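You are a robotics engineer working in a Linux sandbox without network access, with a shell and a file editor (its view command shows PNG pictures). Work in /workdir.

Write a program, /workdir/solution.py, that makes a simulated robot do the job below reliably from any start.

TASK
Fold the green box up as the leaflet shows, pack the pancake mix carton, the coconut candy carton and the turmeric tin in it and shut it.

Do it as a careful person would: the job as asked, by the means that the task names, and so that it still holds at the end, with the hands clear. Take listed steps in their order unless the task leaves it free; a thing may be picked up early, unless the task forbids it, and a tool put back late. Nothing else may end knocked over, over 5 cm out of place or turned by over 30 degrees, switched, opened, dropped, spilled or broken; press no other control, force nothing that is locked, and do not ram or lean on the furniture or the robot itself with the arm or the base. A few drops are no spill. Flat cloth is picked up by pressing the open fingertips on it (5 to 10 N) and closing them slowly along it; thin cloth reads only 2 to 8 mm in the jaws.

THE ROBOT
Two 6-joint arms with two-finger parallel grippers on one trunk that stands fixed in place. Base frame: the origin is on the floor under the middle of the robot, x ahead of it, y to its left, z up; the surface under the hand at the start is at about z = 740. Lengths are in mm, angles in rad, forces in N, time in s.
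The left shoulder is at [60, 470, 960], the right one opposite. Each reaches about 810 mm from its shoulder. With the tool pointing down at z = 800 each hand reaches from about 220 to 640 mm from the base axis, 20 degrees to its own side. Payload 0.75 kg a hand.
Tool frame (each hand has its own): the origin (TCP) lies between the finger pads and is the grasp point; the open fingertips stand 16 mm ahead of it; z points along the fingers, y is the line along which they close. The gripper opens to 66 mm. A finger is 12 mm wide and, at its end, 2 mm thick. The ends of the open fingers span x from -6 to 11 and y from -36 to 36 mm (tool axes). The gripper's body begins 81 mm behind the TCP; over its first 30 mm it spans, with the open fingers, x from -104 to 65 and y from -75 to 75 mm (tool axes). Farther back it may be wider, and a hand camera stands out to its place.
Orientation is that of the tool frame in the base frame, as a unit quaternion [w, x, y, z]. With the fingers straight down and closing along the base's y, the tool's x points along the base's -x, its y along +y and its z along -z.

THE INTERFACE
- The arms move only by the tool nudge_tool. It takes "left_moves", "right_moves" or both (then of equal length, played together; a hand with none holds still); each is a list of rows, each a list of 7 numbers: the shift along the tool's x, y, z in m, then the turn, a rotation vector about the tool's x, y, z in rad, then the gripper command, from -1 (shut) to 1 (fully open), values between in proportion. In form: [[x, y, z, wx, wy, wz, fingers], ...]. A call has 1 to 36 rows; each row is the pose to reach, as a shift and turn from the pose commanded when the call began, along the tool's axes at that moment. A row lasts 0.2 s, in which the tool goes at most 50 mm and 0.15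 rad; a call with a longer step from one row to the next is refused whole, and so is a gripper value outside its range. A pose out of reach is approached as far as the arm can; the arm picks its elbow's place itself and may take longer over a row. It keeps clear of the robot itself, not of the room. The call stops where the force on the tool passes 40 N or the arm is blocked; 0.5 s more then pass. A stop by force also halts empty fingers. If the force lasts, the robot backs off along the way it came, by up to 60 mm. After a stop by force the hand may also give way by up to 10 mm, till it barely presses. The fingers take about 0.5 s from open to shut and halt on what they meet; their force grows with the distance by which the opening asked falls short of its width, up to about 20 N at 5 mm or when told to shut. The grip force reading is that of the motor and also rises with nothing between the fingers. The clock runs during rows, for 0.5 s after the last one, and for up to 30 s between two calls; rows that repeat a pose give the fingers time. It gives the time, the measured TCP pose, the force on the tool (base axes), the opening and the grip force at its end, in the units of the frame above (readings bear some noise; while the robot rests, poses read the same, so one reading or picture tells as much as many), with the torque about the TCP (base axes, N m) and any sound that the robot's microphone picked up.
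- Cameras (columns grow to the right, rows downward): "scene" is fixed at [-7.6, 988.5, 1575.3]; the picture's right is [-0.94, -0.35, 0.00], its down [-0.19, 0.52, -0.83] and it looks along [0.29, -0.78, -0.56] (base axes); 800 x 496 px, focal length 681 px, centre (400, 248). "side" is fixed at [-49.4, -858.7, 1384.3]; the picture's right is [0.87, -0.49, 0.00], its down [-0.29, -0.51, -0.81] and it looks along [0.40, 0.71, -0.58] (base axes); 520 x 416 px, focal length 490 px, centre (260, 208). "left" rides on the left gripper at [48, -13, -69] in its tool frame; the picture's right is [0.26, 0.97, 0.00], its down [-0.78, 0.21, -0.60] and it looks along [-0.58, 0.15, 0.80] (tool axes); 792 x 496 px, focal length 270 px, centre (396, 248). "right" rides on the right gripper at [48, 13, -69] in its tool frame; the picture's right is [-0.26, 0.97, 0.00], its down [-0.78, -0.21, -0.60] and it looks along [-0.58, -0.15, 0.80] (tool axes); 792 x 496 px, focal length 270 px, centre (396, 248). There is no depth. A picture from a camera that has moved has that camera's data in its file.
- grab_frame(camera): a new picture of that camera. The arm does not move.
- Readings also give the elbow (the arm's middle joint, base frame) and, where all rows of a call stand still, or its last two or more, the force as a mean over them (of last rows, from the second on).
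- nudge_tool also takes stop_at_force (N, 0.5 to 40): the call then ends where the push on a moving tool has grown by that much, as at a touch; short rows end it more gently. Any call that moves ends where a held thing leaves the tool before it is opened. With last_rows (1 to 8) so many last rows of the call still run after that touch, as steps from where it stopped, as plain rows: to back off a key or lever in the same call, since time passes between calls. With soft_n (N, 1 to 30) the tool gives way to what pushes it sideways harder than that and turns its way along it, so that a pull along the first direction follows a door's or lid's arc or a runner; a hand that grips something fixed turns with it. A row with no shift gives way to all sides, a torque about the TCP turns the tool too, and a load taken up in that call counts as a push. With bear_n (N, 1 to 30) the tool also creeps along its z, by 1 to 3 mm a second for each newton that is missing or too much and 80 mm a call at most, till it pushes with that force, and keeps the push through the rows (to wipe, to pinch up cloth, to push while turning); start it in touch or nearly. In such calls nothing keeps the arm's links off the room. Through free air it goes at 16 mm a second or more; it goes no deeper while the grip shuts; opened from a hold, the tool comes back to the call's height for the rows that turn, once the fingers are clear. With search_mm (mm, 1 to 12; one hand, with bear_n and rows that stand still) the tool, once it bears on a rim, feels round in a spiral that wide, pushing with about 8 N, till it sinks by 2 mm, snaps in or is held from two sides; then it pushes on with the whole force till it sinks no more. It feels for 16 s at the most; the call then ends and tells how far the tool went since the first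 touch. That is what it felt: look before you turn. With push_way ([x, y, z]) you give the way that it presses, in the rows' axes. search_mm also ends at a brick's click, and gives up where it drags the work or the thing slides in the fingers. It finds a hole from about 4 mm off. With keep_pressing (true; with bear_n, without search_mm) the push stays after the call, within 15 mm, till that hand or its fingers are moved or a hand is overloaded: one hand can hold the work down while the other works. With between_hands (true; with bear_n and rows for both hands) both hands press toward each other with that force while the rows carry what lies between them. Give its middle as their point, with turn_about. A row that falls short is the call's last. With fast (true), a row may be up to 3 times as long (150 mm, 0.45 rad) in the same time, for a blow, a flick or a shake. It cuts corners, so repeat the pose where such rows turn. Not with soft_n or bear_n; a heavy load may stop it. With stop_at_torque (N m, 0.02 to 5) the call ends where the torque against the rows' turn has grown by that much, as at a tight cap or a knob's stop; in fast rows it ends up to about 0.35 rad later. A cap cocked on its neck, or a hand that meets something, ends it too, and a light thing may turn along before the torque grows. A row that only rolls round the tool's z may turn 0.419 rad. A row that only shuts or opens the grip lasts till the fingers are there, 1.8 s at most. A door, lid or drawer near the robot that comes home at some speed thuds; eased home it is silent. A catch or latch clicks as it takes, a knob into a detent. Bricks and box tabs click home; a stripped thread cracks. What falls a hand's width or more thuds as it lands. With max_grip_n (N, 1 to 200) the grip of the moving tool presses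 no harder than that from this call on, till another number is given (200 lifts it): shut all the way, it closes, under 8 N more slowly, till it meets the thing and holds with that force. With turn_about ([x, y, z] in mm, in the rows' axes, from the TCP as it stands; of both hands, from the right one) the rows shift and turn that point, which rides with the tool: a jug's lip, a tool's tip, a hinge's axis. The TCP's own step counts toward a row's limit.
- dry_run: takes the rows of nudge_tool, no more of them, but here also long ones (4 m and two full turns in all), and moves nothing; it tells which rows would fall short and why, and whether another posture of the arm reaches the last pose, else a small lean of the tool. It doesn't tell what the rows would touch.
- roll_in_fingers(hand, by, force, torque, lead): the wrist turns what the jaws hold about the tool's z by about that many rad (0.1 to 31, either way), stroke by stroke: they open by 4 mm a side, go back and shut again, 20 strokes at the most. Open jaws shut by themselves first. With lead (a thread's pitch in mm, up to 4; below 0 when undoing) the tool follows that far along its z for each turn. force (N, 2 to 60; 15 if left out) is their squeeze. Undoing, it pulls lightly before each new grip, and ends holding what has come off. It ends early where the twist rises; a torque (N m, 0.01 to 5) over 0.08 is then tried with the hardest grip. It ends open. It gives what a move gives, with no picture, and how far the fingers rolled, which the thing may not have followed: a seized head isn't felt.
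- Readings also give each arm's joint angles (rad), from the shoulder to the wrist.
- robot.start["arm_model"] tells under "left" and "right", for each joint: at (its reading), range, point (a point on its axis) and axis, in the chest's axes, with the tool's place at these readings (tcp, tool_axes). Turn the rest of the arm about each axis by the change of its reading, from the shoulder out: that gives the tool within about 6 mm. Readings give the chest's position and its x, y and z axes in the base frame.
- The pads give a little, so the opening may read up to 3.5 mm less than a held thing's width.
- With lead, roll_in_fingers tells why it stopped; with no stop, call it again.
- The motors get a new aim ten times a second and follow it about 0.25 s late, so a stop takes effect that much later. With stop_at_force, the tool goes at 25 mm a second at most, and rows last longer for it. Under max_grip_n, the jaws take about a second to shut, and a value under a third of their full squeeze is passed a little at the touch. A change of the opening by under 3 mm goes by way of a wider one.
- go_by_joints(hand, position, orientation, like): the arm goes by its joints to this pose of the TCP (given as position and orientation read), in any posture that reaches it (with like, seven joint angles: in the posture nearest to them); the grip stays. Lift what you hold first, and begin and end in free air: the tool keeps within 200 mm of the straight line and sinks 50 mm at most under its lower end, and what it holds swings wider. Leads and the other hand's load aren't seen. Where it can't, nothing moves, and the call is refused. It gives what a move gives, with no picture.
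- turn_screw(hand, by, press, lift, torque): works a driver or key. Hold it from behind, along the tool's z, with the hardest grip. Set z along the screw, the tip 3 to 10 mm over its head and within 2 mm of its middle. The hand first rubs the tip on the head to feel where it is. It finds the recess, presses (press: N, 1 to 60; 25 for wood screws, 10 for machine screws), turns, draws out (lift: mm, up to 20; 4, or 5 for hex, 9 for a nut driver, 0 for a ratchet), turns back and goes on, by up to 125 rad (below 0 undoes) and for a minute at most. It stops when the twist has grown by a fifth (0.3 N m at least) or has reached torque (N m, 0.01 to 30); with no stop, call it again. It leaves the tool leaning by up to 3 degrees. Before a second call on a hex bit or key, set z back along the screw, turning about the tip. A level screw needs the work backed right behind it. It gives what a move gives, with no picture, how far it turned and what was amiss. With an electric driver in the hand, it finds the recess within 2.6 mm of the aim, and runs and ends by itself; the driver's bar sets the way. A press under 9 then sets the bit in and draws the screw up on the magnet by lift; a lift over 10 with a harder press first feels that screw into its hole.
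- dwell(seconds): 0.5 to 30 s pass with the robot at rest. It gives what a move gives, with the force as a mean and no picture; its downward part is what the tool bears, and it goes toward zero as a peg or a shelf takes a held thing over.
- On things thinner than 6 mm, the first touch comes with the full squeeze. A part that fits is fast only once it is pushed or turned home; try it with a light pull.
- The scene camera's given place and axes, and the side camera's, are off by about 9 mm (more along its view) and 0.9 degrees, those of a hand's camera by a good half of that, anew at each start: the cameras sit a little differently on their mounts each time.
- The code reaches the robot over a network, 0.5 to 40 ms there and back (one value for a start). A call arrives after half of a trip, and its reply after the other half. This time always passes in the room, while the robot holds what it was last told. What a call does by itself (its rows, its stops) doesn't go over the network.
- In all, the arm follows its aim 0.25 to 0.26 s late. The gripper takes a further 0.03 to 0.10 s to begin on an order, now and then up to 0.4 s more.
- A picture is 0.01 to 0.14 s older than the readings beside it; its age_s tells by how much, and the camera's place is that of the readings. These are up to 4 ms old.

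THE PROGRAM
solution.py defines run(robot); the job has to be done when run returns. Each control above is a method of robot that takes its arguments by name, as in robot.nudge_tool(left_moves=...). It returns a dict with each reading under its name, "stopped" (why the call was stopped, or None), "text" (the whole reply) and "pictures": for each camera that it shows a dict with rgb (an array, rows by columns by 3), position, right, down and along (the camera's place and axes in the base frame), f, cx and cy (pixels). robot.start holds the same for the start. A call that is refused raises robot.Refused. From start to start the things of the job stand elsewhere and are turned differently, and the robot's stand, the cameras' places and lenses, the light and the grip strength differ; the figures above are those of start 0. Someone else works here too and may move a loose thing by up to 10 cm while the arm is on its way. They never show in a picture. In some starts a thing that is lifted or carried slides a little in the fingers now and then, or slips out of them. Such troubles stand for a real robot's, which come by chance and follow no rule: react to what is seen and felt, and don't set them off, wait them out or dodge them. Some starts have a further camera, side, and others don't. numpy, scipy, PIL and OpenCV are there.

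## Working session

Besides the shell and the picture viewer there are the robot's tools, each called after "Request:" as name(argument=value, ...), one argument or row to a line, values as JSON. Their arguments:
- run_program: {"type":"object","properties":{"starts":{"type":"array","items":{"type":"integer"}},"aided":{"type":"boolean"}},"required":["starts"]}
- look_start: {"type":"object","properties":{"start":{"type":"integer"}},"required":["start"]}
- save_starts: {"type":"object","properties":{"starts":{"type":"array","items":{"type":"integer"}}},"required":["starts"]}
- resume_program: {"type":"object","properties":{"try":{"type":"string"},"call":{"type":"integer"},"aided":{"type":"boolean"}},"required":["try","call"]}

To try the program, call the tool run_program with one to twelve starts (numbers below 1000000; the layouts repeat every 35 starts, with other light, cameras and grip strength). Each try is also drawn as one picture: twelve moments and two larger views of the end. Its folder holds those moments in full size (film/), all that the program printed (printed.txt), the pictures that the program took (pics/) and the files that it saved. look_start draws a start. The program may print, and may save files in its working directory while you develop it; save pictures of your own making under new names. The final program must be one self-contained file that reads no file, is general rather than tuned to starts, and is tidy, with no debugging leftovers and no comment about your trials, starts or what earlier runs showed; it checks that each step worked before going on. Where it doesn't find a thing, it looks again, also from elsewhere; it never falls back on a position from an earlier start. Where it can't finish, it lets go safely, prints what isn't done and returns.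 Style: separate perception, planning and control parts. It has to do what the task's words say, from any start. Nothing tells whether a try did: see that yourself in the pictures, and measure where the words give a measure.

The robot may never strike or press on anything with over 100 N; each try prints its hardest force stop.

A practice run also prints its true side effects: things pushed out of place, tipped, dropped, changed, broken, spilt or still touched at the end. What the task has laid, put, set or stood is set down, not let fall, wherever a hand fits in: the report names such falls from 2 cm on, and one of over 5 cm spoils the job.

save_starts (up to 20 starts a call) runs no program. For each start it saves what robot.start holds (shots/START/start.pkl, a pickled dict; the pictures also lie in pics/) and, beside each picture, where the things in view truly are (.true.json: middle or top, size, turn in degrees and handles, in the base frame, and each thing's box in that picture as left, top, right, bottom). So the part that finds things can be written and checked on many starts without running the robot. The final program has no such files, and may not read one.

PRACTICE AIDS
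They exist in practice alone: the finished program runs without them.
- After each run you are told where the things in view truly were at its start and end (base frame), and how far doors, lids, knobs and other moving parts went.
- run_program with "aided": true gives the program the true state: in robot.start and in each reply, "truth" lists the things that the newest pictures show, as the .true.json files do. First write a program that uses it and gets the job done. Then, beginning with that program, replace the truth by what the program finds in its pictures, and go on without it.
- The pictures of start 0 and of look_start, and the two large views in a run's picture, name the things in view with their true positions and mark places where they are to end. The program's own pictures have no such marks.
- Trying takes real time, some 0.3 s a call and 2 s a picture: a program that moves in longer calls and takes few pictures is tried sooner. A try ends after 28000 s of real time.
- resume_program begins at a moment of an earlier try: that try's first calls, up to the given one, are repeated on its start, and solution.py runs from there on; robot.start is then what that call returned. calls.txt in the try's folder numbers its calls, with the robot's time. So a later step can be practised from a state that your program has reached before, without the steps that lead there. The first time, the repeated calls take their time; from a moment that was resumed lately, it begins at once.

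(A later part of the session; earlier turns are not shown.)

```bash
cd /workdir; sed -n 420,883p src/e_job.py | head -c 29500
```

```text
        hands.dwell(hold)
        force = np.linalg.norm(hands[worker].force)
        self.report("held", worker, stance)  # DEBUG
        ways = [stance.way(finger, *polar(radius - 3, a, 6), SCOOP / 2, AJAR) for a in np.linspace(final - 15, 0.6 * final, 3)]
        out = polar(stance.length, 0.6 * final - 8)[0] + 10
        ways += [stance.way(finger, out, up, SCOOP / 2, AJAR) for up in (radius, stance.length + 25)]
        hands.move({worker: ways}, step=12, free=False)
        self.report("done", worker, stance)  # DEBUG
        return force

    def fold_over(self, name, final, hold):
        """Crease a panel so far over that it springs back to about upright."""
        worker, stance, pin = plan_fold(self.arms, self.box.folded({"back": 0, "lid": 0}), name, final, self.obstacles())
        print("==", name, worker, stance.along, stance.lean, stance.flip, "pin", np.round(apply(inverse(stance.frame) @ pin.T, pin.at)), np.round(pin.T[:3, 2], 2))  # DEBUG
        self.park(other(worker))
        self.go(worker, stance.way(stance.OUTER, stance.length + 8, 70 if "side" in name else 90, SCOOP))
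        self.press({other(worker): pin}, 22, 35 if "side" in name else 60)
        if "wing" in name:
            self.expect("lid", 0)
        force = self.push_over(worker, self.get_behind(worker, stance), final, hold)
        slipped = "side" in name and force < 6
        self.expect(name, 42 if slipped else 0.6 * final - 5, 15 if slipped else 30, 111)
        for ear in family(name)[1:]:
            self.expect(ear, *((5, -36, 45) if slipped else (-24,)))
        self.locate()
        self.let_up(other(worker))
        if "wing" in name:
            self.expect("lid", 7, 0, 20)
            self.locate()

    def turn_ear(self, worker, name, hold, final):
        """Pinch an ear and turn it about its crease to some degrees."""
        hands, angle = self.hands, self.angle(name)
        self.go(worker, ear_ways(self.box, name, *hold, [angle], OPEN)[0].shifted(55 * Z))
        self.expect(name, angle, angle - 12, angle + 12)
        self.locate()
        angle = self.angle(name)
        start = ear_ways(self.box, name, *hold, [angle], 30.0)[0]
        hands.move({worker: [start.shifted(35 * Z), start]}, step=12)
        hands.settle(worker)
        first = max(angle, EAR_GRIPPED)
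        hands.move({worker: ear_ways(self.box, name, *hold, np.linspace(angle, first + 0.1, 4), 18.0)}, step=10, free=False)
        hands.set_grip(worker, [0.0] * 5, 10)
        there = ear_ways(self.box, name, *hold, np.linspace(first, final, 20))
        hands.move({worker: there}, step=25, free=False)
        hands.dwell(2.5)
        print(name, hold, "pushed", np.degrees(true_box(hands).angles[name]).round(), np.degrees(true_box(hands).angles[PANELS[name].parent]).round(), hands[worker].force, hands[worker].width, apart(hands[worker].pose, there[-1].T))  # DEBUG
        back = ear_ways(self.box, name, *hold, [-90, *np.linspace(final, 90, 7)])[2:]
        free = Way(back[-1].T, 24.0)
        hands.move({worker: back + [free, free, free, free.shifted(25 * Z), Way(free.shifted(55 * Z).T, OPEN)]},
                   step=25, free=False, max_grip_n=200)
        self.expect(name, 88, -45, 108)
        self.locate()

    def fold_ears(self, end, final):
        worker, holds, pin = plan_ears(self.arms, self.box, end, self.obstacles())
        self.park(worker)
        self.press({other(worker): pin}, 15)
        for name, hold in holds.items():
            if self.angle(name) < EAR_FOLDED:
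                self.turn_ear(worker, name, hold, final)
        self.let_up(other(worker))

    def curl_inner_wall(self, stance):
        """Crease the inner wall till its edge stands well off the table."""
        inner = Stance(self.box, "top", 0, stance.lean, stance.flip)
        self.go("left", inner.way(inner.OUTER, inner.length + 8, inner.length + 10, SCOOP))
        inner = self.get_behind("left", inner)
        self.hands["left"].grip = self.hands["left"].width
        ways = [inner.way(inner.OUTER, out, 45, SCOOP, 40.0, (-4, 0)) for out in (16, 6, 35, 64)]
        self.hands.move({"left": ways[:2]}, step=6, free=False, max_grip_n=200)
        self.report("curled", "left", inner)  # DEBUG
        self.hands.move({"left": [way.shifted(0 * Z) for way in ways[2:]] + [ways[-1].shifted(25 * Z)]}, step=10, free=False)
        self.expect("inner", 6)
        self.expect("top", 17, 0, 60)
        self.expect("front", 20, 0, 45)
        self.inspect("left", stance)

    def fold_front(self):
        hands = self.hands
        stance, pin = plan_front(self.arms, self.box, self.obstacles())
        print("== front", stance.lean, stance.flip, "pin", np.round(apply(inverse(self.box.place) @ pin.T, pin.at)), np.round(pin.T[:3, 2], 2))  # DEBUG
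        self.park("left")
        self.press({"right": pin}, 22)
        if self.angle("front") < 70:
            hands.heard = ""
        rolled = self.angle("front") > 35
        if not rolled:
            self.curl_inner_wall(stance)
        stance = stance.on(self.box)
        ways = rolling_ways(stance, self.angle("front"), 100 if rolled else min(self.angle("top"), 75))
        self.go("left", ways[0].shifted(-25 * ways[0].T[:3, 2] + 20 * Z))
        hands.move({"left": ways[:1]}, step=10)
        for way in ways[1:]:
            hands.move({"left": [way]}, step=6, free=False)
            b = true_box(hands, True); print("inner", np.round(stance.on(b).place(hands["left"].pose, -1, hands["left"].width)), "w%.0f" % hands["left"].width, "F", np.round(stance.across(hands["left"].force)), [round(np.degrees(b.angles[n])) for n in ("front", "top", "inner", "near side", "far side", "near front ear", "far front ear")], np.round(b.place[:2, 3]))  # DEBUG
        for name, degrees in (("front", 45), ("top", 55), ("inner", 45)):
            self.expect(name, degrees)
        self.fix_tabs(stance)
        self.expect("front", 90, 39, 93)
        self.expect("top", 90)
        self.expect("inner", 90)
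        self.locate()
        self.let_up("right")

    def snap_tabs(self, stance):
        """Pinch the double wall low down, ease it upward till the tabs ride over the floor, and push them into their slots."""
        hands, hand = self.hands, self.hands["left"]

        def pinch(up, width, push=(0, 0)):
            return stance.way(stance.MIDDLE, -5 - width / 7, up, 0, width, push)

        for up in (13, 17, 21, 24, 27, 30) * 2:
            if up == 13:
                hands.move({"left": [pinch(25, 28), pinch(8, 28)] + [pinch(8, 0)] * 5}, step=3, free=False, max_grip_n=200)
            hands.move({"left": [pinch(up, 0, (4 * (up > 17), 0))] * 4}, step=3, free=False)
            print("snap", up, hand.width, np.round(stance.place(hand.pose, 0)), np.round(stance.across(hand.force)))  # DEBUG
            if hand.width < 12.5:
                break
        else:
            raise Failed("the inner wall is stuck on the floor")
        up = min(up - 2, stance.place(hand.pose, stance.MIDDLE)[1] + 4)
        for push in (14, 22, 29):
            if hand.force[2] < 25:
                hands.move({"left": [pinch(up, 0, (0, -push))] * 6}, free=False)
                print("pushed", hand.force, short(true_box(hands))[:32])  # DEBUG
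        hands.move({"left": [pinch(up, width) for width in (0, 14, 20, 30)]}, free=False)

    def fix_tabs(self, stance):
        """Work the inner wall's tabs into their slots, till both are heard to click home."""
        for _ in range(4):
            self.snap_tabs(stance)
            self.let_up("left", height=55)
            self.press({"left": wall_hold(self.box, 0, 0.0, True)}, 27)
            self.hands.dwell(2)
            print("seated", short(true_box(self.hands))[:32])  # DEBUG
            self.let_up("left")
            if self.hands.heard.count("click") >= 2:
                return
            self.go("left", stance.way(stance.MIDDLE, -14, 75, 0, 44.0))
            self.hands.move({"left": [stance.way(stance.MIDDLE, -14, 35, 0, 44.0)]}, step=10, free=False)
        raise Failed("the tabs did not click home")

    def spot_good(self, worker, name):
        """Measure a good's place with one hand's camera. Gives whether it plainly lies about where it was thought."""
        view, guess = self.hands.look(worker), self.places[name]
        place, sharpness = fit_good([view], name, guess, guess[2, 3] - TABLE_Z)
        print("  spot", name[:7], np.round(place[:2, 3] - guess[:2, 3]), round(sharpness, 2))  # DEBUG
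        self.keep("spot", [view], (name, guess))  # DEBUG
        if sharpness < GOODS[name].plain or apart(place, guess)[0] > 25:
            return False
        self.places[name] = pose(place[:3, 3], guess[:3, :3]) if GOODS[name].round else place
        return True

    def fetch(self, name):
        """Slide a good that lies too far off toward the robot."""
        obstacles = np.vstack([self.obstacles(name), card_balls(self.box, PANELS)])
        worker, way, shift = plan_fetch(self.arms, name, self.places[name], obstacles)
        self.park(other(worker))
        push = self.press({worker: way}, 9)[worker]
        self.hands.move({worker: [way.shifted(shift, -Z * push)]}, step=8, free=False)
        self.hands[worker].aim = self.hands[worker].q
        self.let_up(worker)
        self.look_for(name)

    def plan_pick(self, name, berth):
        """How to carry a good, which is first brought within reach if need be."""
        for tries_left in (2, 1, 0):
            inside = np.vstack([standing_balls(self.box)] + [good_balls(n, self.places[n]) for n in self.riding])
            plan = plan_carry(self.arms, name, self.places[name], berth, self.obstacles(name), inside)
            if plan:
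                return plan
            if tries_left:
                self.fetch(name)
        raise Failed(f"no arm posture was found for carrying the {name}")

    def pick_up(self, name, berth):
        """Take a good off what it lies on. Gives the hand, its hold on the good, and how the good is to lie."""
        hands = self.hands
        for tries_left in (2, 1, 0):
            worker, hold, end = self.plan_pick(name, berth)
            self.park(other(worker))
            self.go(worker, Way(pose(80 * Z) @ self.places[name] @ hold, OPEN))
            before = self.places[name]
            if self.spot_good(worker, name) or not tries_left:
                break
            self.look_for(name)
            if apart(before, self.places[name])[0] < 8:
                self.go(worker, Way(pose(80 * Z) @ before @ hold, OPEN))
                self.places[name] = before
                break
        place = self.places[name]
        hands.move({worker: [pose(up * Z) @ place @ hold for up in (55, 28)]})
        hands.settle(worker)
        hands.move({worker: [place @ hold]}, step=8)
        hands.set_grip(worker, [0.0] * 4, 200)
        print(name[:7], worker, "width", hands[worker].width, hands.reply[worker + "_gripper_force"], np.round(berth[:2, 3]))  # DEBUG
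        hands.move({worker: [pose(up * Z) @ place @ hold for up in (14, 14, 14)]}, step=4, free=False)
        print("  lifted", hands[worker].width, hands[worker].force)  # DEBUG
        return worker, hold, end

    def carry(self, name, berth):
        """Pick a good up and set it down on a berth. One that slips out is looked for and taken again."""
        hands, width = self.hands, GOODS[name].size[1]
        for _ in range(5):
            worker, hold, end = self.pick_up(name, berth)
            height = TABLE_Z + carrying_height(self.places[name], end, np.vstack([self.obstacles(name, False), standing_balls(self.box)]))
            ways = [pose((*T[:2, 3], height), T[:3, :3]) @ hold for T in (self.places[name], end)]
            for path, step in ((ways[:1], 15), (ways, 20), ([pose(12 * Z) @ end @ hold], 10)):
                if abs(hands[worker].width - width + 1) < 5:
                    hands.move({worker: path}, step=step, free=False)
                    hands.settle(worker)
                    print("  carried", hands[worker].width, hands[worker].force)  # DEBUG
            if abs(hands[worker].width - width + 1) < 5:
                hands.move({worker: [pose(-1 * Z) @ end @ hold]}, step=4, free=False)
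                hands.set_grip(worker, [width + 7] * 3, 200)
                self.let_up(worker, height=60)
                hands.move({worker: [Way(pose(80 * Z) @ end @ hold, OPEN)] * 3})
                self.places[name] = end
                self.spot_good(worker, name)
                return
            hands.set_grip(worker, [OPEN] * 2, 200)
            self.let_up(worker)
            self.look_for(name)
        raise Failed(f"the {name} could not be carried")

    def pack(self, name):
        self.carry(name, self.box.place @ GOODS[name].berth)
        self.locate()
        if in_the_box(name, self.places[name], self.box):
            self.riding[name] = inverse(self.box.place) @ self.places[name]

    def tow(self, place):
        """Pull the box to a place by its front wall."""
        hands = self.hands
        self.park("right")
        self.go("left", wall_hold(self.box, -45, OPEN))
        self.locate()
        self.go("left", wall_hold(self.box, -20, 34.0))
        hands.move({"left": [wall_hold(self.box, 20, 34.0)]}, step=12)
        hands.set_grip("left", [0.0] * 3, 200)
        there = Box(place, self.box.angles)
        hands.move({"left": [wall_hold(there, 19, 0.0)]}, step=12, free=False)
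        hands.set_grip("left", [34.0] * 2, 200)
        self.let_up("left", height=60)
        self.box = there
        self.locate()

    def lid_note(self, tag):  # DEBUG
        b = true_box(self.hands, True); S = Stance(b, "back", 0, 0, 1)  # DEBUG
        tips = {h: [np.round(apply(inverse(S.frame) @ self.hands[h].pose, (4, s * self.hands[h].width / 2, 16))[[0, 2]]).tolist() for s in (1, -1)] for h in HANDS}  # DEBUG
        print(tag, [round(np.degrees(b.angles[n])) for n in ("back", "lid", "flap", "near wing", "far wing")], np.round(b.place[:2, 3]), round(np.degrees(yaw_of(b.place))), tips, [np.round(S.across(self.hands[h].force)).tolist() for h in HANDS])  # DEBUG

    def lift_lid(self, stance):
        """Raise the back wall by the flap, till it stays well up."""
        hands, flap, first = self.hands, self.angle("flap"), max(self.lid_angle - 6, 0)
        start = lifting_ways(stance, flap, [first], 34.0)[0]
        self.go("right", start.shifted(-45 * start.T[:3, 2]))
        hands.move({"right": [start]}, step=12)
        hands.set_grip("right", [0.0] * 3, 200)
        self.lid_note("pinched w%.1f" % hands["right"].width)  # DEBUG
        if hands["right"].width < 0.6:
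            raise Failed("the fingers missed the flap")
        hands.move({"right": lifting_ways(stance, flap, np.linspace(first, LID_LIFTED, 12))}, step=18, free=False)
        hands.dwell(3)
        self.lid_note("lifted w%.1f" % hands["right"].width)  # DEBUG
        back = lifting_ways(stance, flap, np.linspace(LID_LIFTED, 40, 5))
        free = Way(back[-1].T, 40.0)
        hands.move({"right": back + [free, free, free.shifted(-50 * free.T[:3, 2])]}, step=18, free=False)
        self.expect("flap", min(flap - 6, 55))
        self.expect("lid", 15)
        self.expect("back", 21, 0, 45)
        self.locate()

    def raise_lid(self, lifting, pushing, pin):
        """With the left hand holding the box down, stand the lid upright, so that it leans on the right hand."""
        self.park("right")
        self.press({"left": pin}, 17)
        self.expect("lid", self.angle("lid"), max(self.angle("lid") - 10, 0), self.angle("lid") + 10)
        self.locate()
        if self.lid_angle < 26:
            self.lift_lid(lifting.on(self.box))
        self.lid_note("rest")  # DEBUG
        if self.lid_angle < 24:
            raise Failed("the lid did not stay up")
        ways = pushing_ways(pushing.on(self.box), self.lid_angle - 10)
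        self.go("right", ways[0].shifted(50 * self.box.place[:3, 1] + 10 * Z))
        self.hands.move({"right": ways}, step=15, free=False, max_grip_n=200)
        self.lid_note("pushed")  # DEBUG
        self.expect("back", 46)
        self.expect("lid", 44)
        self.let_up("left", height=60)

    def lower_lid(self, behind, before):
        """With the left hand backing the box, right the back wall and bring the lid well down. The right hand stays on it."""
        hands, away = self.hands, -self.box.place[:3, 1]

        def push(ways):
            for way in ways:
                hands.move({"right": [way], "left": [backstop_way(before, way.push @ away)]}, step=8, free=False)
                self.lid_note("righting")  # DEBUG

        self.go("left", backstop_way(before).shifted(30 * away + 10 * Z))
        hands.move({"left": [backstop_way(before).shifted(6 * away)]}, step=8, max_grip_n=200)
        hands.settle("left")
        self.lid_note("backstop")  # DEBUG
        push(righting_ways(behind))
        if behind.place(hands["right"].pose, behind.INNER)[0] < -5 and hands["right"].force @ away > -4.5:
            raise Failed("the back wall is not before the fingers")
        push(lowering_ways(behind))
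        hands.dwell(2)
        hands.move({"left": [backstop_way(before).shifted(out * away) for out in (6, 60)]}, step=8, free=False)
        self.lid_note("left")  # DEBUG
        self.expect("back", 88)
        for outward in (3, 6, 0):
            self.expect("lid", LID_HELD - 88, 40, 88)
            self.expect("flap", min(self.angle("flap"), 50), 0, 72)
            self.locate()
            if self.lid_angle < LID_HELD + 9 or not outward:
                break
            hands.move({"right": [way.shifted(-outward * away, way.push) for way in lowering_ways(behind)[-3:]]}, step=5, free=False)
            self.lid_note("eased")  # DEBUG
        if abs(self.lid_angle - LID_HELD + 2) > 16:
            raise Failed("the lid does not stand as the flap needs it")

    def tuck_flap(self, stance):
        """Fold the flap in and lead it behind the front wall."""
        ways = tucking_ways(stance, self.lid_angle, self.angle("flap"))
        self.go("left", ways[0].shifted(-25 * ways[0].T[:3, 2]))
        for way in ways:
            self.hands.move({"left": [way]}, step=5, free=False, max_grip_n=200)
            self.lid_note("tuck")  # DEBUG

    def press_lid(self, stance):
        """Press the lid home, let go, and see whether it stays."""
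        for way in pressing_ways(stance):
            self.hands.move({"left": [way]}, step=5, free=False)
            self.lid_note("shut")  # DEBUG
        self.hands.dwell(3)
        self.let_up(*HANDS)
        self.lid_note("end")  # DEBUG
        self.expect("lid", 90)
        self.review(LID_CREASES)

    def shut(self):
        lifting, pushing, pin = plan_lid(self.arms, self.box, self.obstacles())
        if self.lid_angle < LID_LEANING:
            self.raise_lid(lifting, pushing, pin)
        else:
            self.go("right", righting_ways(pushing)[0].shifted(20 * Z))
        before = plan_tuck(self.arms, self.box, self.obstacles())
        self.lower_lid(pushing.on(self.box), before)
        self.tuck_flap(before.on(self.box))
        self.press_lid(before.on(self.box))

    def press_again(self):
        stance = plan_tuck(self.arms, self.box, self.obstacles())
        self.go("left", pressing_ways(stance)[0].shifted(40 * Z))
        self.press_lid(stance)

    def withdraw(self):
        """Let go of everything and take both hands up."""
        self.pins = {}
        for h in HANDS:
            hand = self.hands[h]
            hand.grip = min(hand.width + 10, OPEN)
            for _ in range(2):
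                try:
                    T = hand.pose
                    rise = max(TABLE_Z + 105 - T[2, 3], 0)
                    self.hands.move({h: [T, T] + [pose(share * (0.7 * rise * Z - 0.3 * rise * T[:3, 2])) @ T for share in (0.2, 1)]},
                                    step=12, free=False, max_grip_n=200)
                    break
                except Failed as trouble:
                    print(f"Withdrawing the {h} hand: {trouble}")

    def review(self, creases):
        """Look at the box from high up, with some creases anywhere in their travel."""
        views = self.look_over()
        if "back" in creases:
            self.box = search_lid(views, self.box)
        self.loose = {name: TRAVEL[name.split()[-1]] for name in creases}
        self.locate(views, [])

    def attempt(self, what, creases, step, *arguments):
        """Run a step that works on some creases. Where it goes wrong, let go and see how things stand."""
        try:
            step(*arguments)
        except (Failed, self.hands.robot.Refused) as trouble:
            print(f"Trouble with {what}: {trouble}")
            self.withdraw()
            self.review(creases)
        state(self)  # DEBUG

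    def bring_to(self, move, x, y, yaw, margin):
        """Get the box to about a place."""
        target = self.workplace(x, y, yaw, margin)
        for near in ((13, rad(4.5)), (15, rad(6)), (22, rad(8))):
            if np.any(np.greater(apart(self.box.place, target), near)):
                self.attempt("placing the box", (), move, target)

    def achieve(self, what, least, place, step, *arguments):
        """With the box in a place, try a step till some creases are seen to be folded by their least degrees."""
        for tries_left in (3, 2, 1, 0):
            if all(self.angle(name) > degrees - 4 * (3 - tries_left) for name, degrees in least.items()):
                return
            if tries_left:
                self.bring_to(*place)
                self.attempt(what, dict.fromkeys(n for name in least for n in family(name)), step, *arguments)
        raise Failed(f"{what} did not work")

    def fold_tray(self):
        self.make_room(self.workplace(390, 15, 172, 12))
        for name, margin in (("far side", 14), ("near side", 8)):
            self.achieve("folding the " + name, {name: 87}, (self.drag, 390, 15, 172, margin), self.fold_over, name, 158, 5)
        place = (self.drag, 387, 8, 180, 8)
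        for end, final in (("front", 154), ("back", 160)):
            least = {f"{side} {end} ear": EAR_FOLDED for side in ("near", "far")}
            self.achieve(f"folding the {end} ears", least, place, self.fold_ears, end, final)
        self.achieve("folding the front wall", {"front": 84, "top": 170}, place, self.fold_front)

    def fold_lid(self):
        place = (self.tow, 385, 160, 180, 12)
        least = dict.fromkeys(("far wing", "near wing", "flap"), PRECREASED) | {"lid": -9}
        self.achieve("creasing the lid", least, place, self.crease_lid)
        for name in ("far wing", "near wing"):
            self.achieve("folding the " + name, {name: 90}, place, self.fold_over, name, 164, 5)

    def pack_goods(self):
        self.bring_to(self.tow, *PACKING_PLACE)
        for name in GOODS:
            for _ in range(3):
                if name not in self.riding:
                    self.attempt("packing the " + name, (), self.pack, name)
            if name not in self.riding:
                raise Failed(f"the {name} could not be packed")

    def shut_box(self):
        for least in (174, 174, 172, 170, 168):
            if self.lid_angle > least:
                return
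            if self.lid_angle > 160:
                self.attempt("pressing the lid home", LID_CREASES, self.press_again)
            else:
                if self.lid_angle < LID_LEANING:
                    self.bring_to(self.tow, *PACKING_PLACE)
                self.attempt("shutting the box", LID_CREASES, self.shut)
        if self.lid_angle < 168:
            raise Failed("the lid does not stay shut")


def run(robot):
    job = Job(robot)
    stages = {"finding the things": job.survey, "folding the tray": job.fold_tray, "creasing the lid": job.fold_lid,
              "packing the goods": job.pack_goods, "shutting the box": job.shut_box}
    try:
        for name in list(stages):
            stages[name]()
            del stages[name]
        print("The box is folded, packed and shut.")
    except Exception as trouble:
        import traceback; print(traceback.format_exc())  # DEBUG
        print(f"Stopped, since {trouble}. Not done: {', '.join(stages)}.")
        job.withdraw()
```

```bash
cd /workdir; sed -n 420,883p src/e_job.py | tail -c +29501
```

```text
(no output)
```

```bash
cd /workdir; sed -n 1,400p src/c_planning.py
```

```text
# =====================================================================================
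# PLANNING
# =====================================================================================

OPEN, AJAR = 66.0, 24.0
SCOOP, RAMP = -11.0, -32.0
EAR_GRIPPED, EAR_LEVER, EAR_FOLDED, PRECREASED = -12.0, 28.0, 80.0, 22.0
LEVER_STEPS = ((0.5, 1.5), (1.5, 4), (3, 8), (5, 14), (7, 22), (10, 32), (13, 42), (18, 49), (24, 52), (30, 52), (36, 52))
LID_SET, LID_LIFTED, LID_LEANING, LID_HELD = 80.0, 73.0, 105.0, 151.0
LID_CREASES, PACKING_PLACE = ("back", "lid"), (385, 34, 180, 12)
PLATFORM_X, PLATFORM_Z = 173.0, 837.0
ROW_TURNS = np.array([0.07, 0.07, 0.08, 0.12, 0.12, 0.13])


class Way:
    """A way point: the tool's true pose, the opening, and the force that a point of the tool exerts."""

    def __init__(self, T, grip=None, push=(0, 0, 0), at=TIP):
        self.T, self.grip, self.push, self.at = T, grip, np.array(push, float), np.array(at, float)

    def shifted(self, shift, push=(0, 0, 0)):
        return Way(pose(shift) @ self.T, self.grip, push, self.at)


class Stance:
    """A hand that works in the plane across a crease, with its fingers closing in that plane.

    Places are given outward from the crease and upward. A tilt turns the hand in the sense of the
    fold; the lean along the crease and the side that the camera is on stay fixed.
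    """

    INNER, MIDDLE, OUTER = -1, 0, 1

    def __init__(self, box, name, along, lean, flip):
        panel = PANELS[name]
        axes = np.array([panel.outward, -panel.axis, Z]).T
        self.frame = box.frames()[panel.parent] @ pose(panel.pivot - along * panel.axis, axes)
        self.name, self.along, self.lean, self.flip = name, along, lean, flip
        rim = np.vstack([PANELS[n].edge_points for n in family(name)]) - panel.pivot
        self.length = (rim @ panel.outward)[np.abs(rim @ panel.axis + along) < 4].max()
        self.rotation = turn(X * rad(lean)) @ np.array([flip * Y, flip * X, -Z]).T
        self.corner = TIP[0] - TIP_HALF * np.sign(np.round(self.rotation[2, 0], 2))

    def on(self, box):
        """The same stance where the box now lies."""
        return Stance(box, self.name, self.along, self.lean, self.flip)

    @property
    def ear(self):
        """The nearer ear of the side that is worked on."""
        return self.name.replace("side", "back ear" if self.along * PANELS[self.name].axis[1] < 0 else "front ear")

    def edge(self, degrees):
        """Where the underside of the panel's free edge is."""
        return polar(self.length, degrees, CARD / 2)

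    def tip(self, finger, width):
        return np.array([self.corner, self.flip * finger * width / 2, 16.0])

    def way(self, finger, out, up, tilt, width=OPEN, push=(0, 0)):
        R, tip = turn(-Y * rad(tilt)) @ self.rotation, self.tip(finger, width)
        return Way(self.frame @ pose((out, 0, up) - R @ tip, R), width, self.frame[:3, [0, 2]] @ push, tip)

    def place(self, T, finger, width=OPEN):
        """Where a fingertip is, outward and upward, for a tool pose."""
        return apply(inverse(self.frame) @ T, self.tip(finger, width))[[0, 2]]

    def across(self, force):
        return force @ self.frame[:3, [0, 2]]


def polar(radius, degrees, under=0.0):
    """A point of a panel folded by so many degrees, this far under its middle plane."""
    a = rad(degrees)
    return np.array([radius * np.cos(a) + under * np.sin(a), radius * np.sin(a) - under * np.cos(a)])


FINGER_BALLS = np.array([(4, 2, 11, 5), (3.5, 5, 0, 9), (4, 9, -15, 14), (-6, 13, -32, 15), (12, 13, -32, 15),
                         (-12, 14, -54, 17), (17, 14, -54, 17)], float)
BODY_BALLS = np.array([(0, y, -89, 24) for y in (-55, -27, 0, 27, 55)] + [
    (48, -13, -80, 20), (48, 13, -80, 20), (-80, 0, -105, 31), (-45, 0, -118, 27),
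    (0, 0, -125, 42), (0, 0, -165, 40), (0, 0, -200, 44)], float)
TIP_BALLS = 6
BODY_CORNERS = np.array([*product((-20, 20), (-75, -38, 0, 38, 75), (-75, -103)), *product((60,), (-25, 25), (-70, -90)),
                         *product((-104, -60), (-22, 22), (-81, -130)), *product((-40, 40), (-40, 40), (-165, -220))], float)


def hand_balls(T, width):
    """Balls (x, y, z, radius) that cover a hand, from the fingertips back."""
    fingers = np.stack([(FINGER_BALLS + (0, width / 2, 0, 0)) * (1, s, 1, 1) for s in (1, -1)], axis=1)
    balls = np.vstack([fingers.reshape(-1, 4), BODY_BALLS])
    return np.c_[apply(T, balls[:, :3]), balls[:, 3]]


def arm_balls(arm, q, width):
    elbow, wrist, _, T = arm.links(q)
    forearm = wrist + np.linspace(0.15, 1, 6)[:, None] * (elbow - wrist)
    return np.vstack([hand_balls(T, width), np.c_[forearm, np.full(6, 42.0)]])


def card_balls(box, names):
    """Small balls that cover some panels."""
    frames, points = box.frames(), [np.zeros((0, 3))]
    for name in names:
        rim = PANELS[name].edge_points[::2]
        points += [apply(frames[name], rim + share * (rim.mean(axis=0) - rim) + Z * CARD / 2) for share in (0, 0.5)]
    points = np.vstack(points)
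    return np.c_[points, np.full(len(points), 2.0)]


def gap(a, b):
    """The least distance between two sets of balls."""
    if not len(a) or not len(b):
        return np.inf
    return (cdist(a[:, :3], b[:, :3]) - a[:, 3:] - b[:, 3]).min()


def room_gap(T):
    """The least distance of a hand, beyond its fingers, from the table and the robot's platform."""
    corners = apply(T, BODY_CORNERS)
    outside = np.hypot(np.maximum(corners[:, 0] - PLATFORM_X, 0), np.maximum(corners[:, 2] - PLATFORM_Z, 0))
    tip = apply(T, (0, 0, 16))
    return min(corners[:, 2].min() - TABLE_Z - 8, 3 * outside.min() - 12, max(tip[0] - PLATFORM_X - 35, tip[2] - PLATFORM_Z))


def sweep(arm, ways):
    """How awkward some way points are for an arm, and the balls that it sweeps; None if out of reach."""
    cost, q, balls = 0.0, None, []
    for way in ways:
        q, before = arm.joints(way.T, q), q
        if q is None or before is not None and np.abs(q - before).max() > 2:
            return None
        span = np.linalg.norm(arm.links(q)[1] - arm.shoulder)
        margin = np.minimum(q - arm.limits[:, 0], arm.limits[:, 1] - q).min()
        cost = max(cost, (max(span - 555, 0) / 18) ** 2 + max(0.4 - q[4], 0) * 12 + max(0.3 - margin, 0) * 12)
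        balls.append(arm_balls(arm, q, OPEN if way.grip is None else way.grip))
    return cost + 2 * tightness(min(room_gap(way.T) for way in ways), 14), np.array(balls)


def tightness(distance, wanted):
    return (max(wanted - distance, 0) / 6) ** 2


def rank(arm, options, avoid=(), count=1):
    """The options (cost, way points, anything) that suit the arm best and keep clear, with cost and swept balls.

    avoid lists balls, the distance wanted from them and whether the fingertips may touch them.
    """
    best = []
    for cost, ways, option in sorted(options, key=lambda o: o[0]):
        limit = best[-1][0] if len(best) == count else 40.0
        if cost >= limit:
            break
        swept = sweep(arm, ways)
        if swept and cost + swept[0] < limit:
            cost, balls = cost + swept[0], swept[1]
            for obstacle, wanted, touching in avoid:
                if cost < limit:
                    cost += tightness(gap(balls[:, TIP_BALLS * touching:].reshape(-1, 4), obstacle), wanted)
            if cost < limit:
                best = sorted(best + [(cost, option, balls.reshape(-1, 4))], key=lambda o: o[0])[:count]
    return best


def best_of(plans, what):
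    """Of plans (cost, ...), the cheapest, without its cost."""
    if not plans:
        raise Failed(f"no arm posture was found for {what}")
    plan = min(plans, key=lambda p: p[0])
    print("  plan", what, round(plan[0], 1))  # DEBUG
    return plan[1:]


def looking_pose(side, x, y, z, ahead, inward, roll):
    """A hand's pose for a picture: its fingers lean ahead and inward, and its camera is rolled inward."""
    along = unit((ahead, -inward * side, -1))
    toward = np.array([-np.cos(roll), np.sin(roll) * side, 0])
    toward = unit(toward - along * (toward @ along))
    return pose((x, y * side, z), np.array([toward, np.cross(along, toward), along]).T)


HIGH_LOOKS = [(380, 300, 980, 0.6, 0.0, 0.0), (330, 360, 980, 0.12, 0.0, 0.0)]
INNER_LOOKS = [(330, 40, 860, 0.3, 0.5, 1.2), (440, 50, 825, 0.5, 0.5, 2.2), (310, 20, 825, 0.1, 0.7, -0.4),
               (400, 70, 815, 0.2, 0.3, -1.3)]
OUTER_LOOKS = [(400, 300, 835, 0.0, 0.1, 1.5), (440, 310, 815, 0.4, -0.1, 1.9), (350, 280, 820, -0.1, 0.7, 1.2),
               (320, 290, 880, 0.3, 0.6, 0.5)]


def plan_route(arm, start, end, width, obstacles):
    """Joint angles that lead from start to end around some balls, and the least distance on the way."""
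    def distance(q):
        balls = arm_balls(arm, q, width)
        return min(gap(balls, obstacles), room_gap(arm.tool(q)) + 10, (balls[:, 2] - balls[:, 3]).min() - TABLE_Z - 12)

    def aside(q, rise, back):
        T = arm.tool(q)
        return arm.joints(pose(rise * Z + back * unit((arm.shoulder - T[:3, 3]) * (1, 1, 0))) @ T, q)

    wanted = min(28.0, distance(start) - 1, distance(end) - 1)
    best = (-np.inf, None)
    for rise, back in sorted(product((0, 45, 90, 150, 220), (0, 50, 110, 190)), key=sum):
        corners = [start, aside(start, rise, back), aside(end, rise, back), end]
        corners = [q for q in corners if q is not None]
        path = [a + (b - a) * share for a, b in zip(corners, corners[1:]) if np.abs(b - a).max() > 1e-4
                for share in np.linspace(0, 1, int(np.abs((b - a) / ROW_TURNS).max()) + 2)[1:]] or [end]
        least = min(map(distance, path))
        if least >= wanted:
            return path, np.inf
        best = max(best, (least, path), key=lambda b: b[0])
    return best[::-1]


def leaning(arm, point, tilt, heading=0.0, spin=0.0):
    """A tool orientation that leans toward the arm's shoulder, or by heading degrees beside it."""
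    toward = turn(Z * rad(heading)) @ unit((arm.shoulder - point) * (1, 1, 0))
    upright = np.array([toward, np.cross(-Z, toward), -Z]).T
    return turn(np.cross(Z, toward) * rad(tilt)) @ upright @ turn(Z * rad(spin))


def fingertips(point, R, width=0.0):
    """The way point that sets the lowest corner of the fingertips on a point."""
    corners = TIP + np.array([(x, y, 0) for x in (-TIP_HALF, 0, TIP_HALF) for y in (-width / 2 - 1, 0, width / 2 + 1)])
    heights = corners @ R[2]
    tip = corners[heights < heights.min() + 0.3].mean(axis=0)
    return Way(pose(point - R @ tip, R), width, at=tip)


def pin_options(arm, spots, shift=(0, 0, 0)):
    """Ways in which the shut fingertips may press on one of the spots (cost, point), and drag it by a shift."""
    options = []
    for (cost, point), tilt, heading, spin in product(spots, (10, 20, 30, 40, 48), (-50, -25, 0, 25, 50), (0, 90, -90)):
        way = fingertips(point, leaning(arm, point, tilt, heading, spin))
        ways = [way, way.shifted(shift)] if np.any(shift) else [way]
        options.append((cost + (tilt / 30) ** 2 + abs(heading) / 60 + abs(spin) / 200, ways, way))
    return options


def standing_balls(box, without=()):
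    """Balls on the panels that do not lie flat."""
    return card_balls(box, [n for n, T in box.frames().items() if T[2, 2] < 0.985 and n not in without])


def plan_glance(arm, box, stance, obstacles):
    """A way point from which the hand's camera sees a panel's free edge slantwise, or None."""
    stance = Stance(Box(box.place), stance.name, stance.along, stance.lean, stance.flip)
    out, _, up = apply(inverse(stance.frame), card_balls(box, family(stance.name))[:, :3]).max(axis=0)
    options = [((105 - abs(aside)) / 12 + rise / 50, [way], way) for aside, rise in product((-105, -85, -65, 65, 85, 105), (45, 70))
               for way in [stance.way(stance.MIDDLE, out + aside, up + rise, 0)]]
    best = rank(arm, options, [(obstacles, 30, 0)])
    return best[0][1] if best and best[0][0] < 12 else None


def holding_way(stance, angle, up, inward=0.0):
    """The outer finger, told to shut, bears on the edge of a panel at some degrees, with its tip so high."""
    way = stance.way(stance.OUTER, stance.edge(angle)[0] + 5 - inward, up, SCOOP, push=polar(-2, angle))
    return Way(way.T, 0.0, way.push, way.at)


def edge_way(stance, angle, radius, above, width):
    """The same hold on a panel's edge, but with the hand turning along with the panel."""
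    way = stance.way(stance.OUTER, *polar(radius, angle, -above), SCOOP + angle, width, polar(-2, angle))
    return Way(way.T, 0.0, way.push, way.at)


def bending_ways(stance, angles):
    """The outer fingertip lies under the lid's end, at some angles."""
    return [stance.way(stance.OUTER, *polar(stance.length - 24, a, 9 - a / 14), RAMP + a / 4) for a in angles]


def levering_ways(stance, low, steps):
    """The outer finger, told to shut, carries an ear up by its outer edge, and then the side by that ear.

    Each step gives the side's and the ear's degrees.
    """
    ways = []
    for side, ear in steps:
        along, above = polar(EAR_LEVER, ear)
        out, up = polar(stance.length, side, -above)
        shift = stance.frame[:3, 1] * np.sign(stance.along) * (along - EAR_LEVER)
        way = stance.way(stance.OUTER, out + 1 - side / 8, up + low, SCOOP).shifted(shift, -2 * stance.frame[:3, 0])
        ways.append(Way(way.T, 0.0, way.push, way.at))
    return ways


def over_ways(stance, angles):
    """The outer fingertip pushes a raised panel over through some angles."""
    return [stance.way(stance.OUTER, *polar(stance.length - 10, a, CARD / 2), SCOOP / 2, AJAR, polar(5, a + 90))
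            for a in angles]


def sweeping_ways(stance, rolls):
    """The outer fingertip holds a side upright while the wrist rolls by some degrees, so that the other finger sweeps the ear outward."""
    R = stance.way(stance.OUTER, 0, 0, 0).T[:3, :3]
    inward, endward = -stance.frame[:3, 0], stance.frame[:3, 1] * np.sign(stance.along)
    sense, tip = np.sign(np.cross(inward, endward) @ R[:, 2]), TIP + Y * stance.flip * 24
    ways = []
    for roll in rolls:
        rolled = R @ turn(Z * sense * rad(roll))
        point = apply(stance.frame, (5 + 6 * np.sin(rad(roll)), 0, stance.length - 17))
        ways.append(Way(pose(point - rolled @ tip, rolled), 48.0, 4 * inward, tip))
    return ways


def ear_stance(box, stance):
    """Of a stance near one end of a side, the like one at that end's ear."""
    return Stance(box, stance.name, np.sign(stance.along) * (EAR_HINGE + EAR_LEVER), stance.lean, stance.flip)


def plan_fold(arms, box, name, final, obstacles):
    """Which hand folds a panel over, its stance, and how the other holds the panel's parent down."""
    standing = standing_balls(box, family(name))
    moving = np.vstack([card_balls(box.folded({name: rad(a)}), family(name)) for a in np.linspace(45, final, 4)])
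    plans, eared = [], "side" in name
    for worker in HANDS:
        options = []
        for along, lean, flip in product((-76, 76) if eared else (-35, 0, 35), range(-40, 41, 10), (1, -1)):
            if eared and along * lean > 0:
                continue
            stance = Stance(box, name, along, lean, flip)
            ways = [stance.way(stance.OUTER, stance.length + 8, up, SCOOP) for up in (-CARD / 2, 60)]
            ways += over_ways(stance, (90, final))
            if eared:
                ways = levering_ways(ear_stance(box, stance), 0, LEVER_STEPS[::10]) + ways + sweeping_ways(stance, (45, 90))
            options.append(((lean / 18) ** 2 + abs(along) / 150, ways, stance))
        for cost, stance, swept in rank(arms[worker], options, [(standing, 8, 0), (obstacles, 15, 0)], 8):
            line = 14 * np.sign(stance.along) * eared
            spots = [((v / 12) ** 2 + (out + 70) ** 2 / 700, apply(stance.frame, (out, line + v, CARD / 2)))
                     for out in (-75, -90, -105, -120) for v in (-15, 0, 15) if not eared or v * line <= 0]
            avoid = [(swept, 24, 0), (moving, 10, 0), (standing, 10, 0), (obstacles, 15, 0)]
            for more, pin, _ in rank(arms[other(worker)], pin_options(arms[other(worker)], spots), avoid):
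                plans.append((cost + more, worker, stance, pin))
    return best_of(plans, "the " + name)


def plan_pin(arm, box, spots, avoid):
    """How a hand best presses on one of some spots of the flat blank, the first of them for choice."""
    spots = [(k / 2, apply(box.place, (x, y, CARD))) for k, (x, y) in enumerate(spots)]
    return best_of(rank(arm, pin_options(arm, spots), avoid), "holding the box")[0]


def plan_precrease(arms, box, name, obstacles):
    """The right hand's stance at the lid's end of the blank, to fold the lid up."""
    options = [(abs(lean) / 15 + abs(along) / 40, [holding_way(stance, 0, 0), edge_way(stance, 23, stance.length + 14, 0, OPEN)]
                + bending_ways(stance, (0, 40, LID_SET)), stance)
               for along, lean, flip in product((0, -40, 40), range(-30, 31, 10), (1, -1))
               for stance in [Stance(box, name, along, lean, flip)]]
    return best_of(rank(arms["right"], options, [(obstacles, 8, 0)]), "lifting the lid")


def pinching_ways(box, name, lean, flip, angles, width=0.0):
    """The fingers pinch a wing or the flap of the raised lid from the lid's end, while it and the lid stand at some angles."""
    side = PANELS[name].outward[0]
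    along = turn(Z * rad(-lean * (side or 1))) @ -Y
    R = np.array([np.cross(flip * Z, along), flip * Z, along]).T
    grasp = np.array([107 * side, 295 if side else FLAP_HINGE + 16, CARD / 2])
    return [Way(box.folded({name: rad(a), "lid": rad(lid)}).frames()[name] @ pose(grasp - R @ TIP, R), width) for a, lid in angles]


def plan_pinch(arms, box, name, angles, obstacles):
    """The right hand's hold on a wing or the flap, to turn it through some angles."""
    options = [(abs(lean - 15 * (name != "flap")) / 10, pinching_ways(box, name, lean, flip, angles), (lean, flip))
               for lean, flip in product((0, 20, -20) if name == "flap" else (8, 15, 22), (1, -1))]
    return best_of(rank(arms["right"], options, [(obstacles, 12, 0)]), "the " + name)[0]


def ear_ways(box, name, lean, flip, angles, width=0.0):
    """The fingers hold an ear from above, leaning toward its crease, while it stands at some angles.

    The wrist cannot roll all the way with it, so they stand askew of an ear that points far outward.
    """
    panel, ways = PANELS[name], []
    upward = np.sign(panel.pivot[0]) * X
    along = -np.cos(rad(lean)) * upward + np.sin(rad(lean)) * panel.outward
    R = np.array([np.cross(flip * Z, along), flip * Z, along]).T
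    grasp = panel.pivot + 45 * panel.outward + 4 * upward
    for a in angles:
        side = np.interp(a, (angles[0], angles[0] + 40), (min(box.angles[panel.parent], rad(93)), rad(90)))
        frame = box.folded({name: rad(a), panel.parent: side}).frames()[name]
        askew = turn(panel.axis * rad(max(EAR_GRIPPED - a, 0))) @ R
        ways.append(Way(frame @ pose(grasp - askew @ TIP, askew), width))
    return ways


def plan_ears(arms, box, end, obstacles):
    """For the two ears at one end: the hand that folds them, its hold on each, and the other hand's on the floor."""
    worker, toward = ("left", 1) if end == "front" else ("right", -1)
    holds, swept = {}, []
    for name in (f"{side} {end} ear" for side in ("near", "far")):
        angles = np.linspace(np.degrees(box.angles[name]), 160, 8)
        options = [(abs(lean - 6) / 10, ear_ways(box, name, lean, flip, angles), (lean, flip))
                   for lean, flip in product((-6, 0, 6, 12, 18), (1, -1))]
        holds[name], balls = best_of(rank(arms[worker], options, [(obstacles, 15, 0)]), "the " + name)
        swept.append(balls)
    spots = [((y / 70) ** 2, apply(box.place, (0, toward * y, CARD))) for y in (20, 45, 70, 120)]
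    avoid = [(np.vstack(swept), 25, 0), (standing_balls(box), 10, 0), (obstacles, 15, 0)]
    pin = best_of(rank(arms[other(worker)], pin_options(arms[other(worker)], spots), avoid), "holding the box")[0]
    return worker, holds, pin
```

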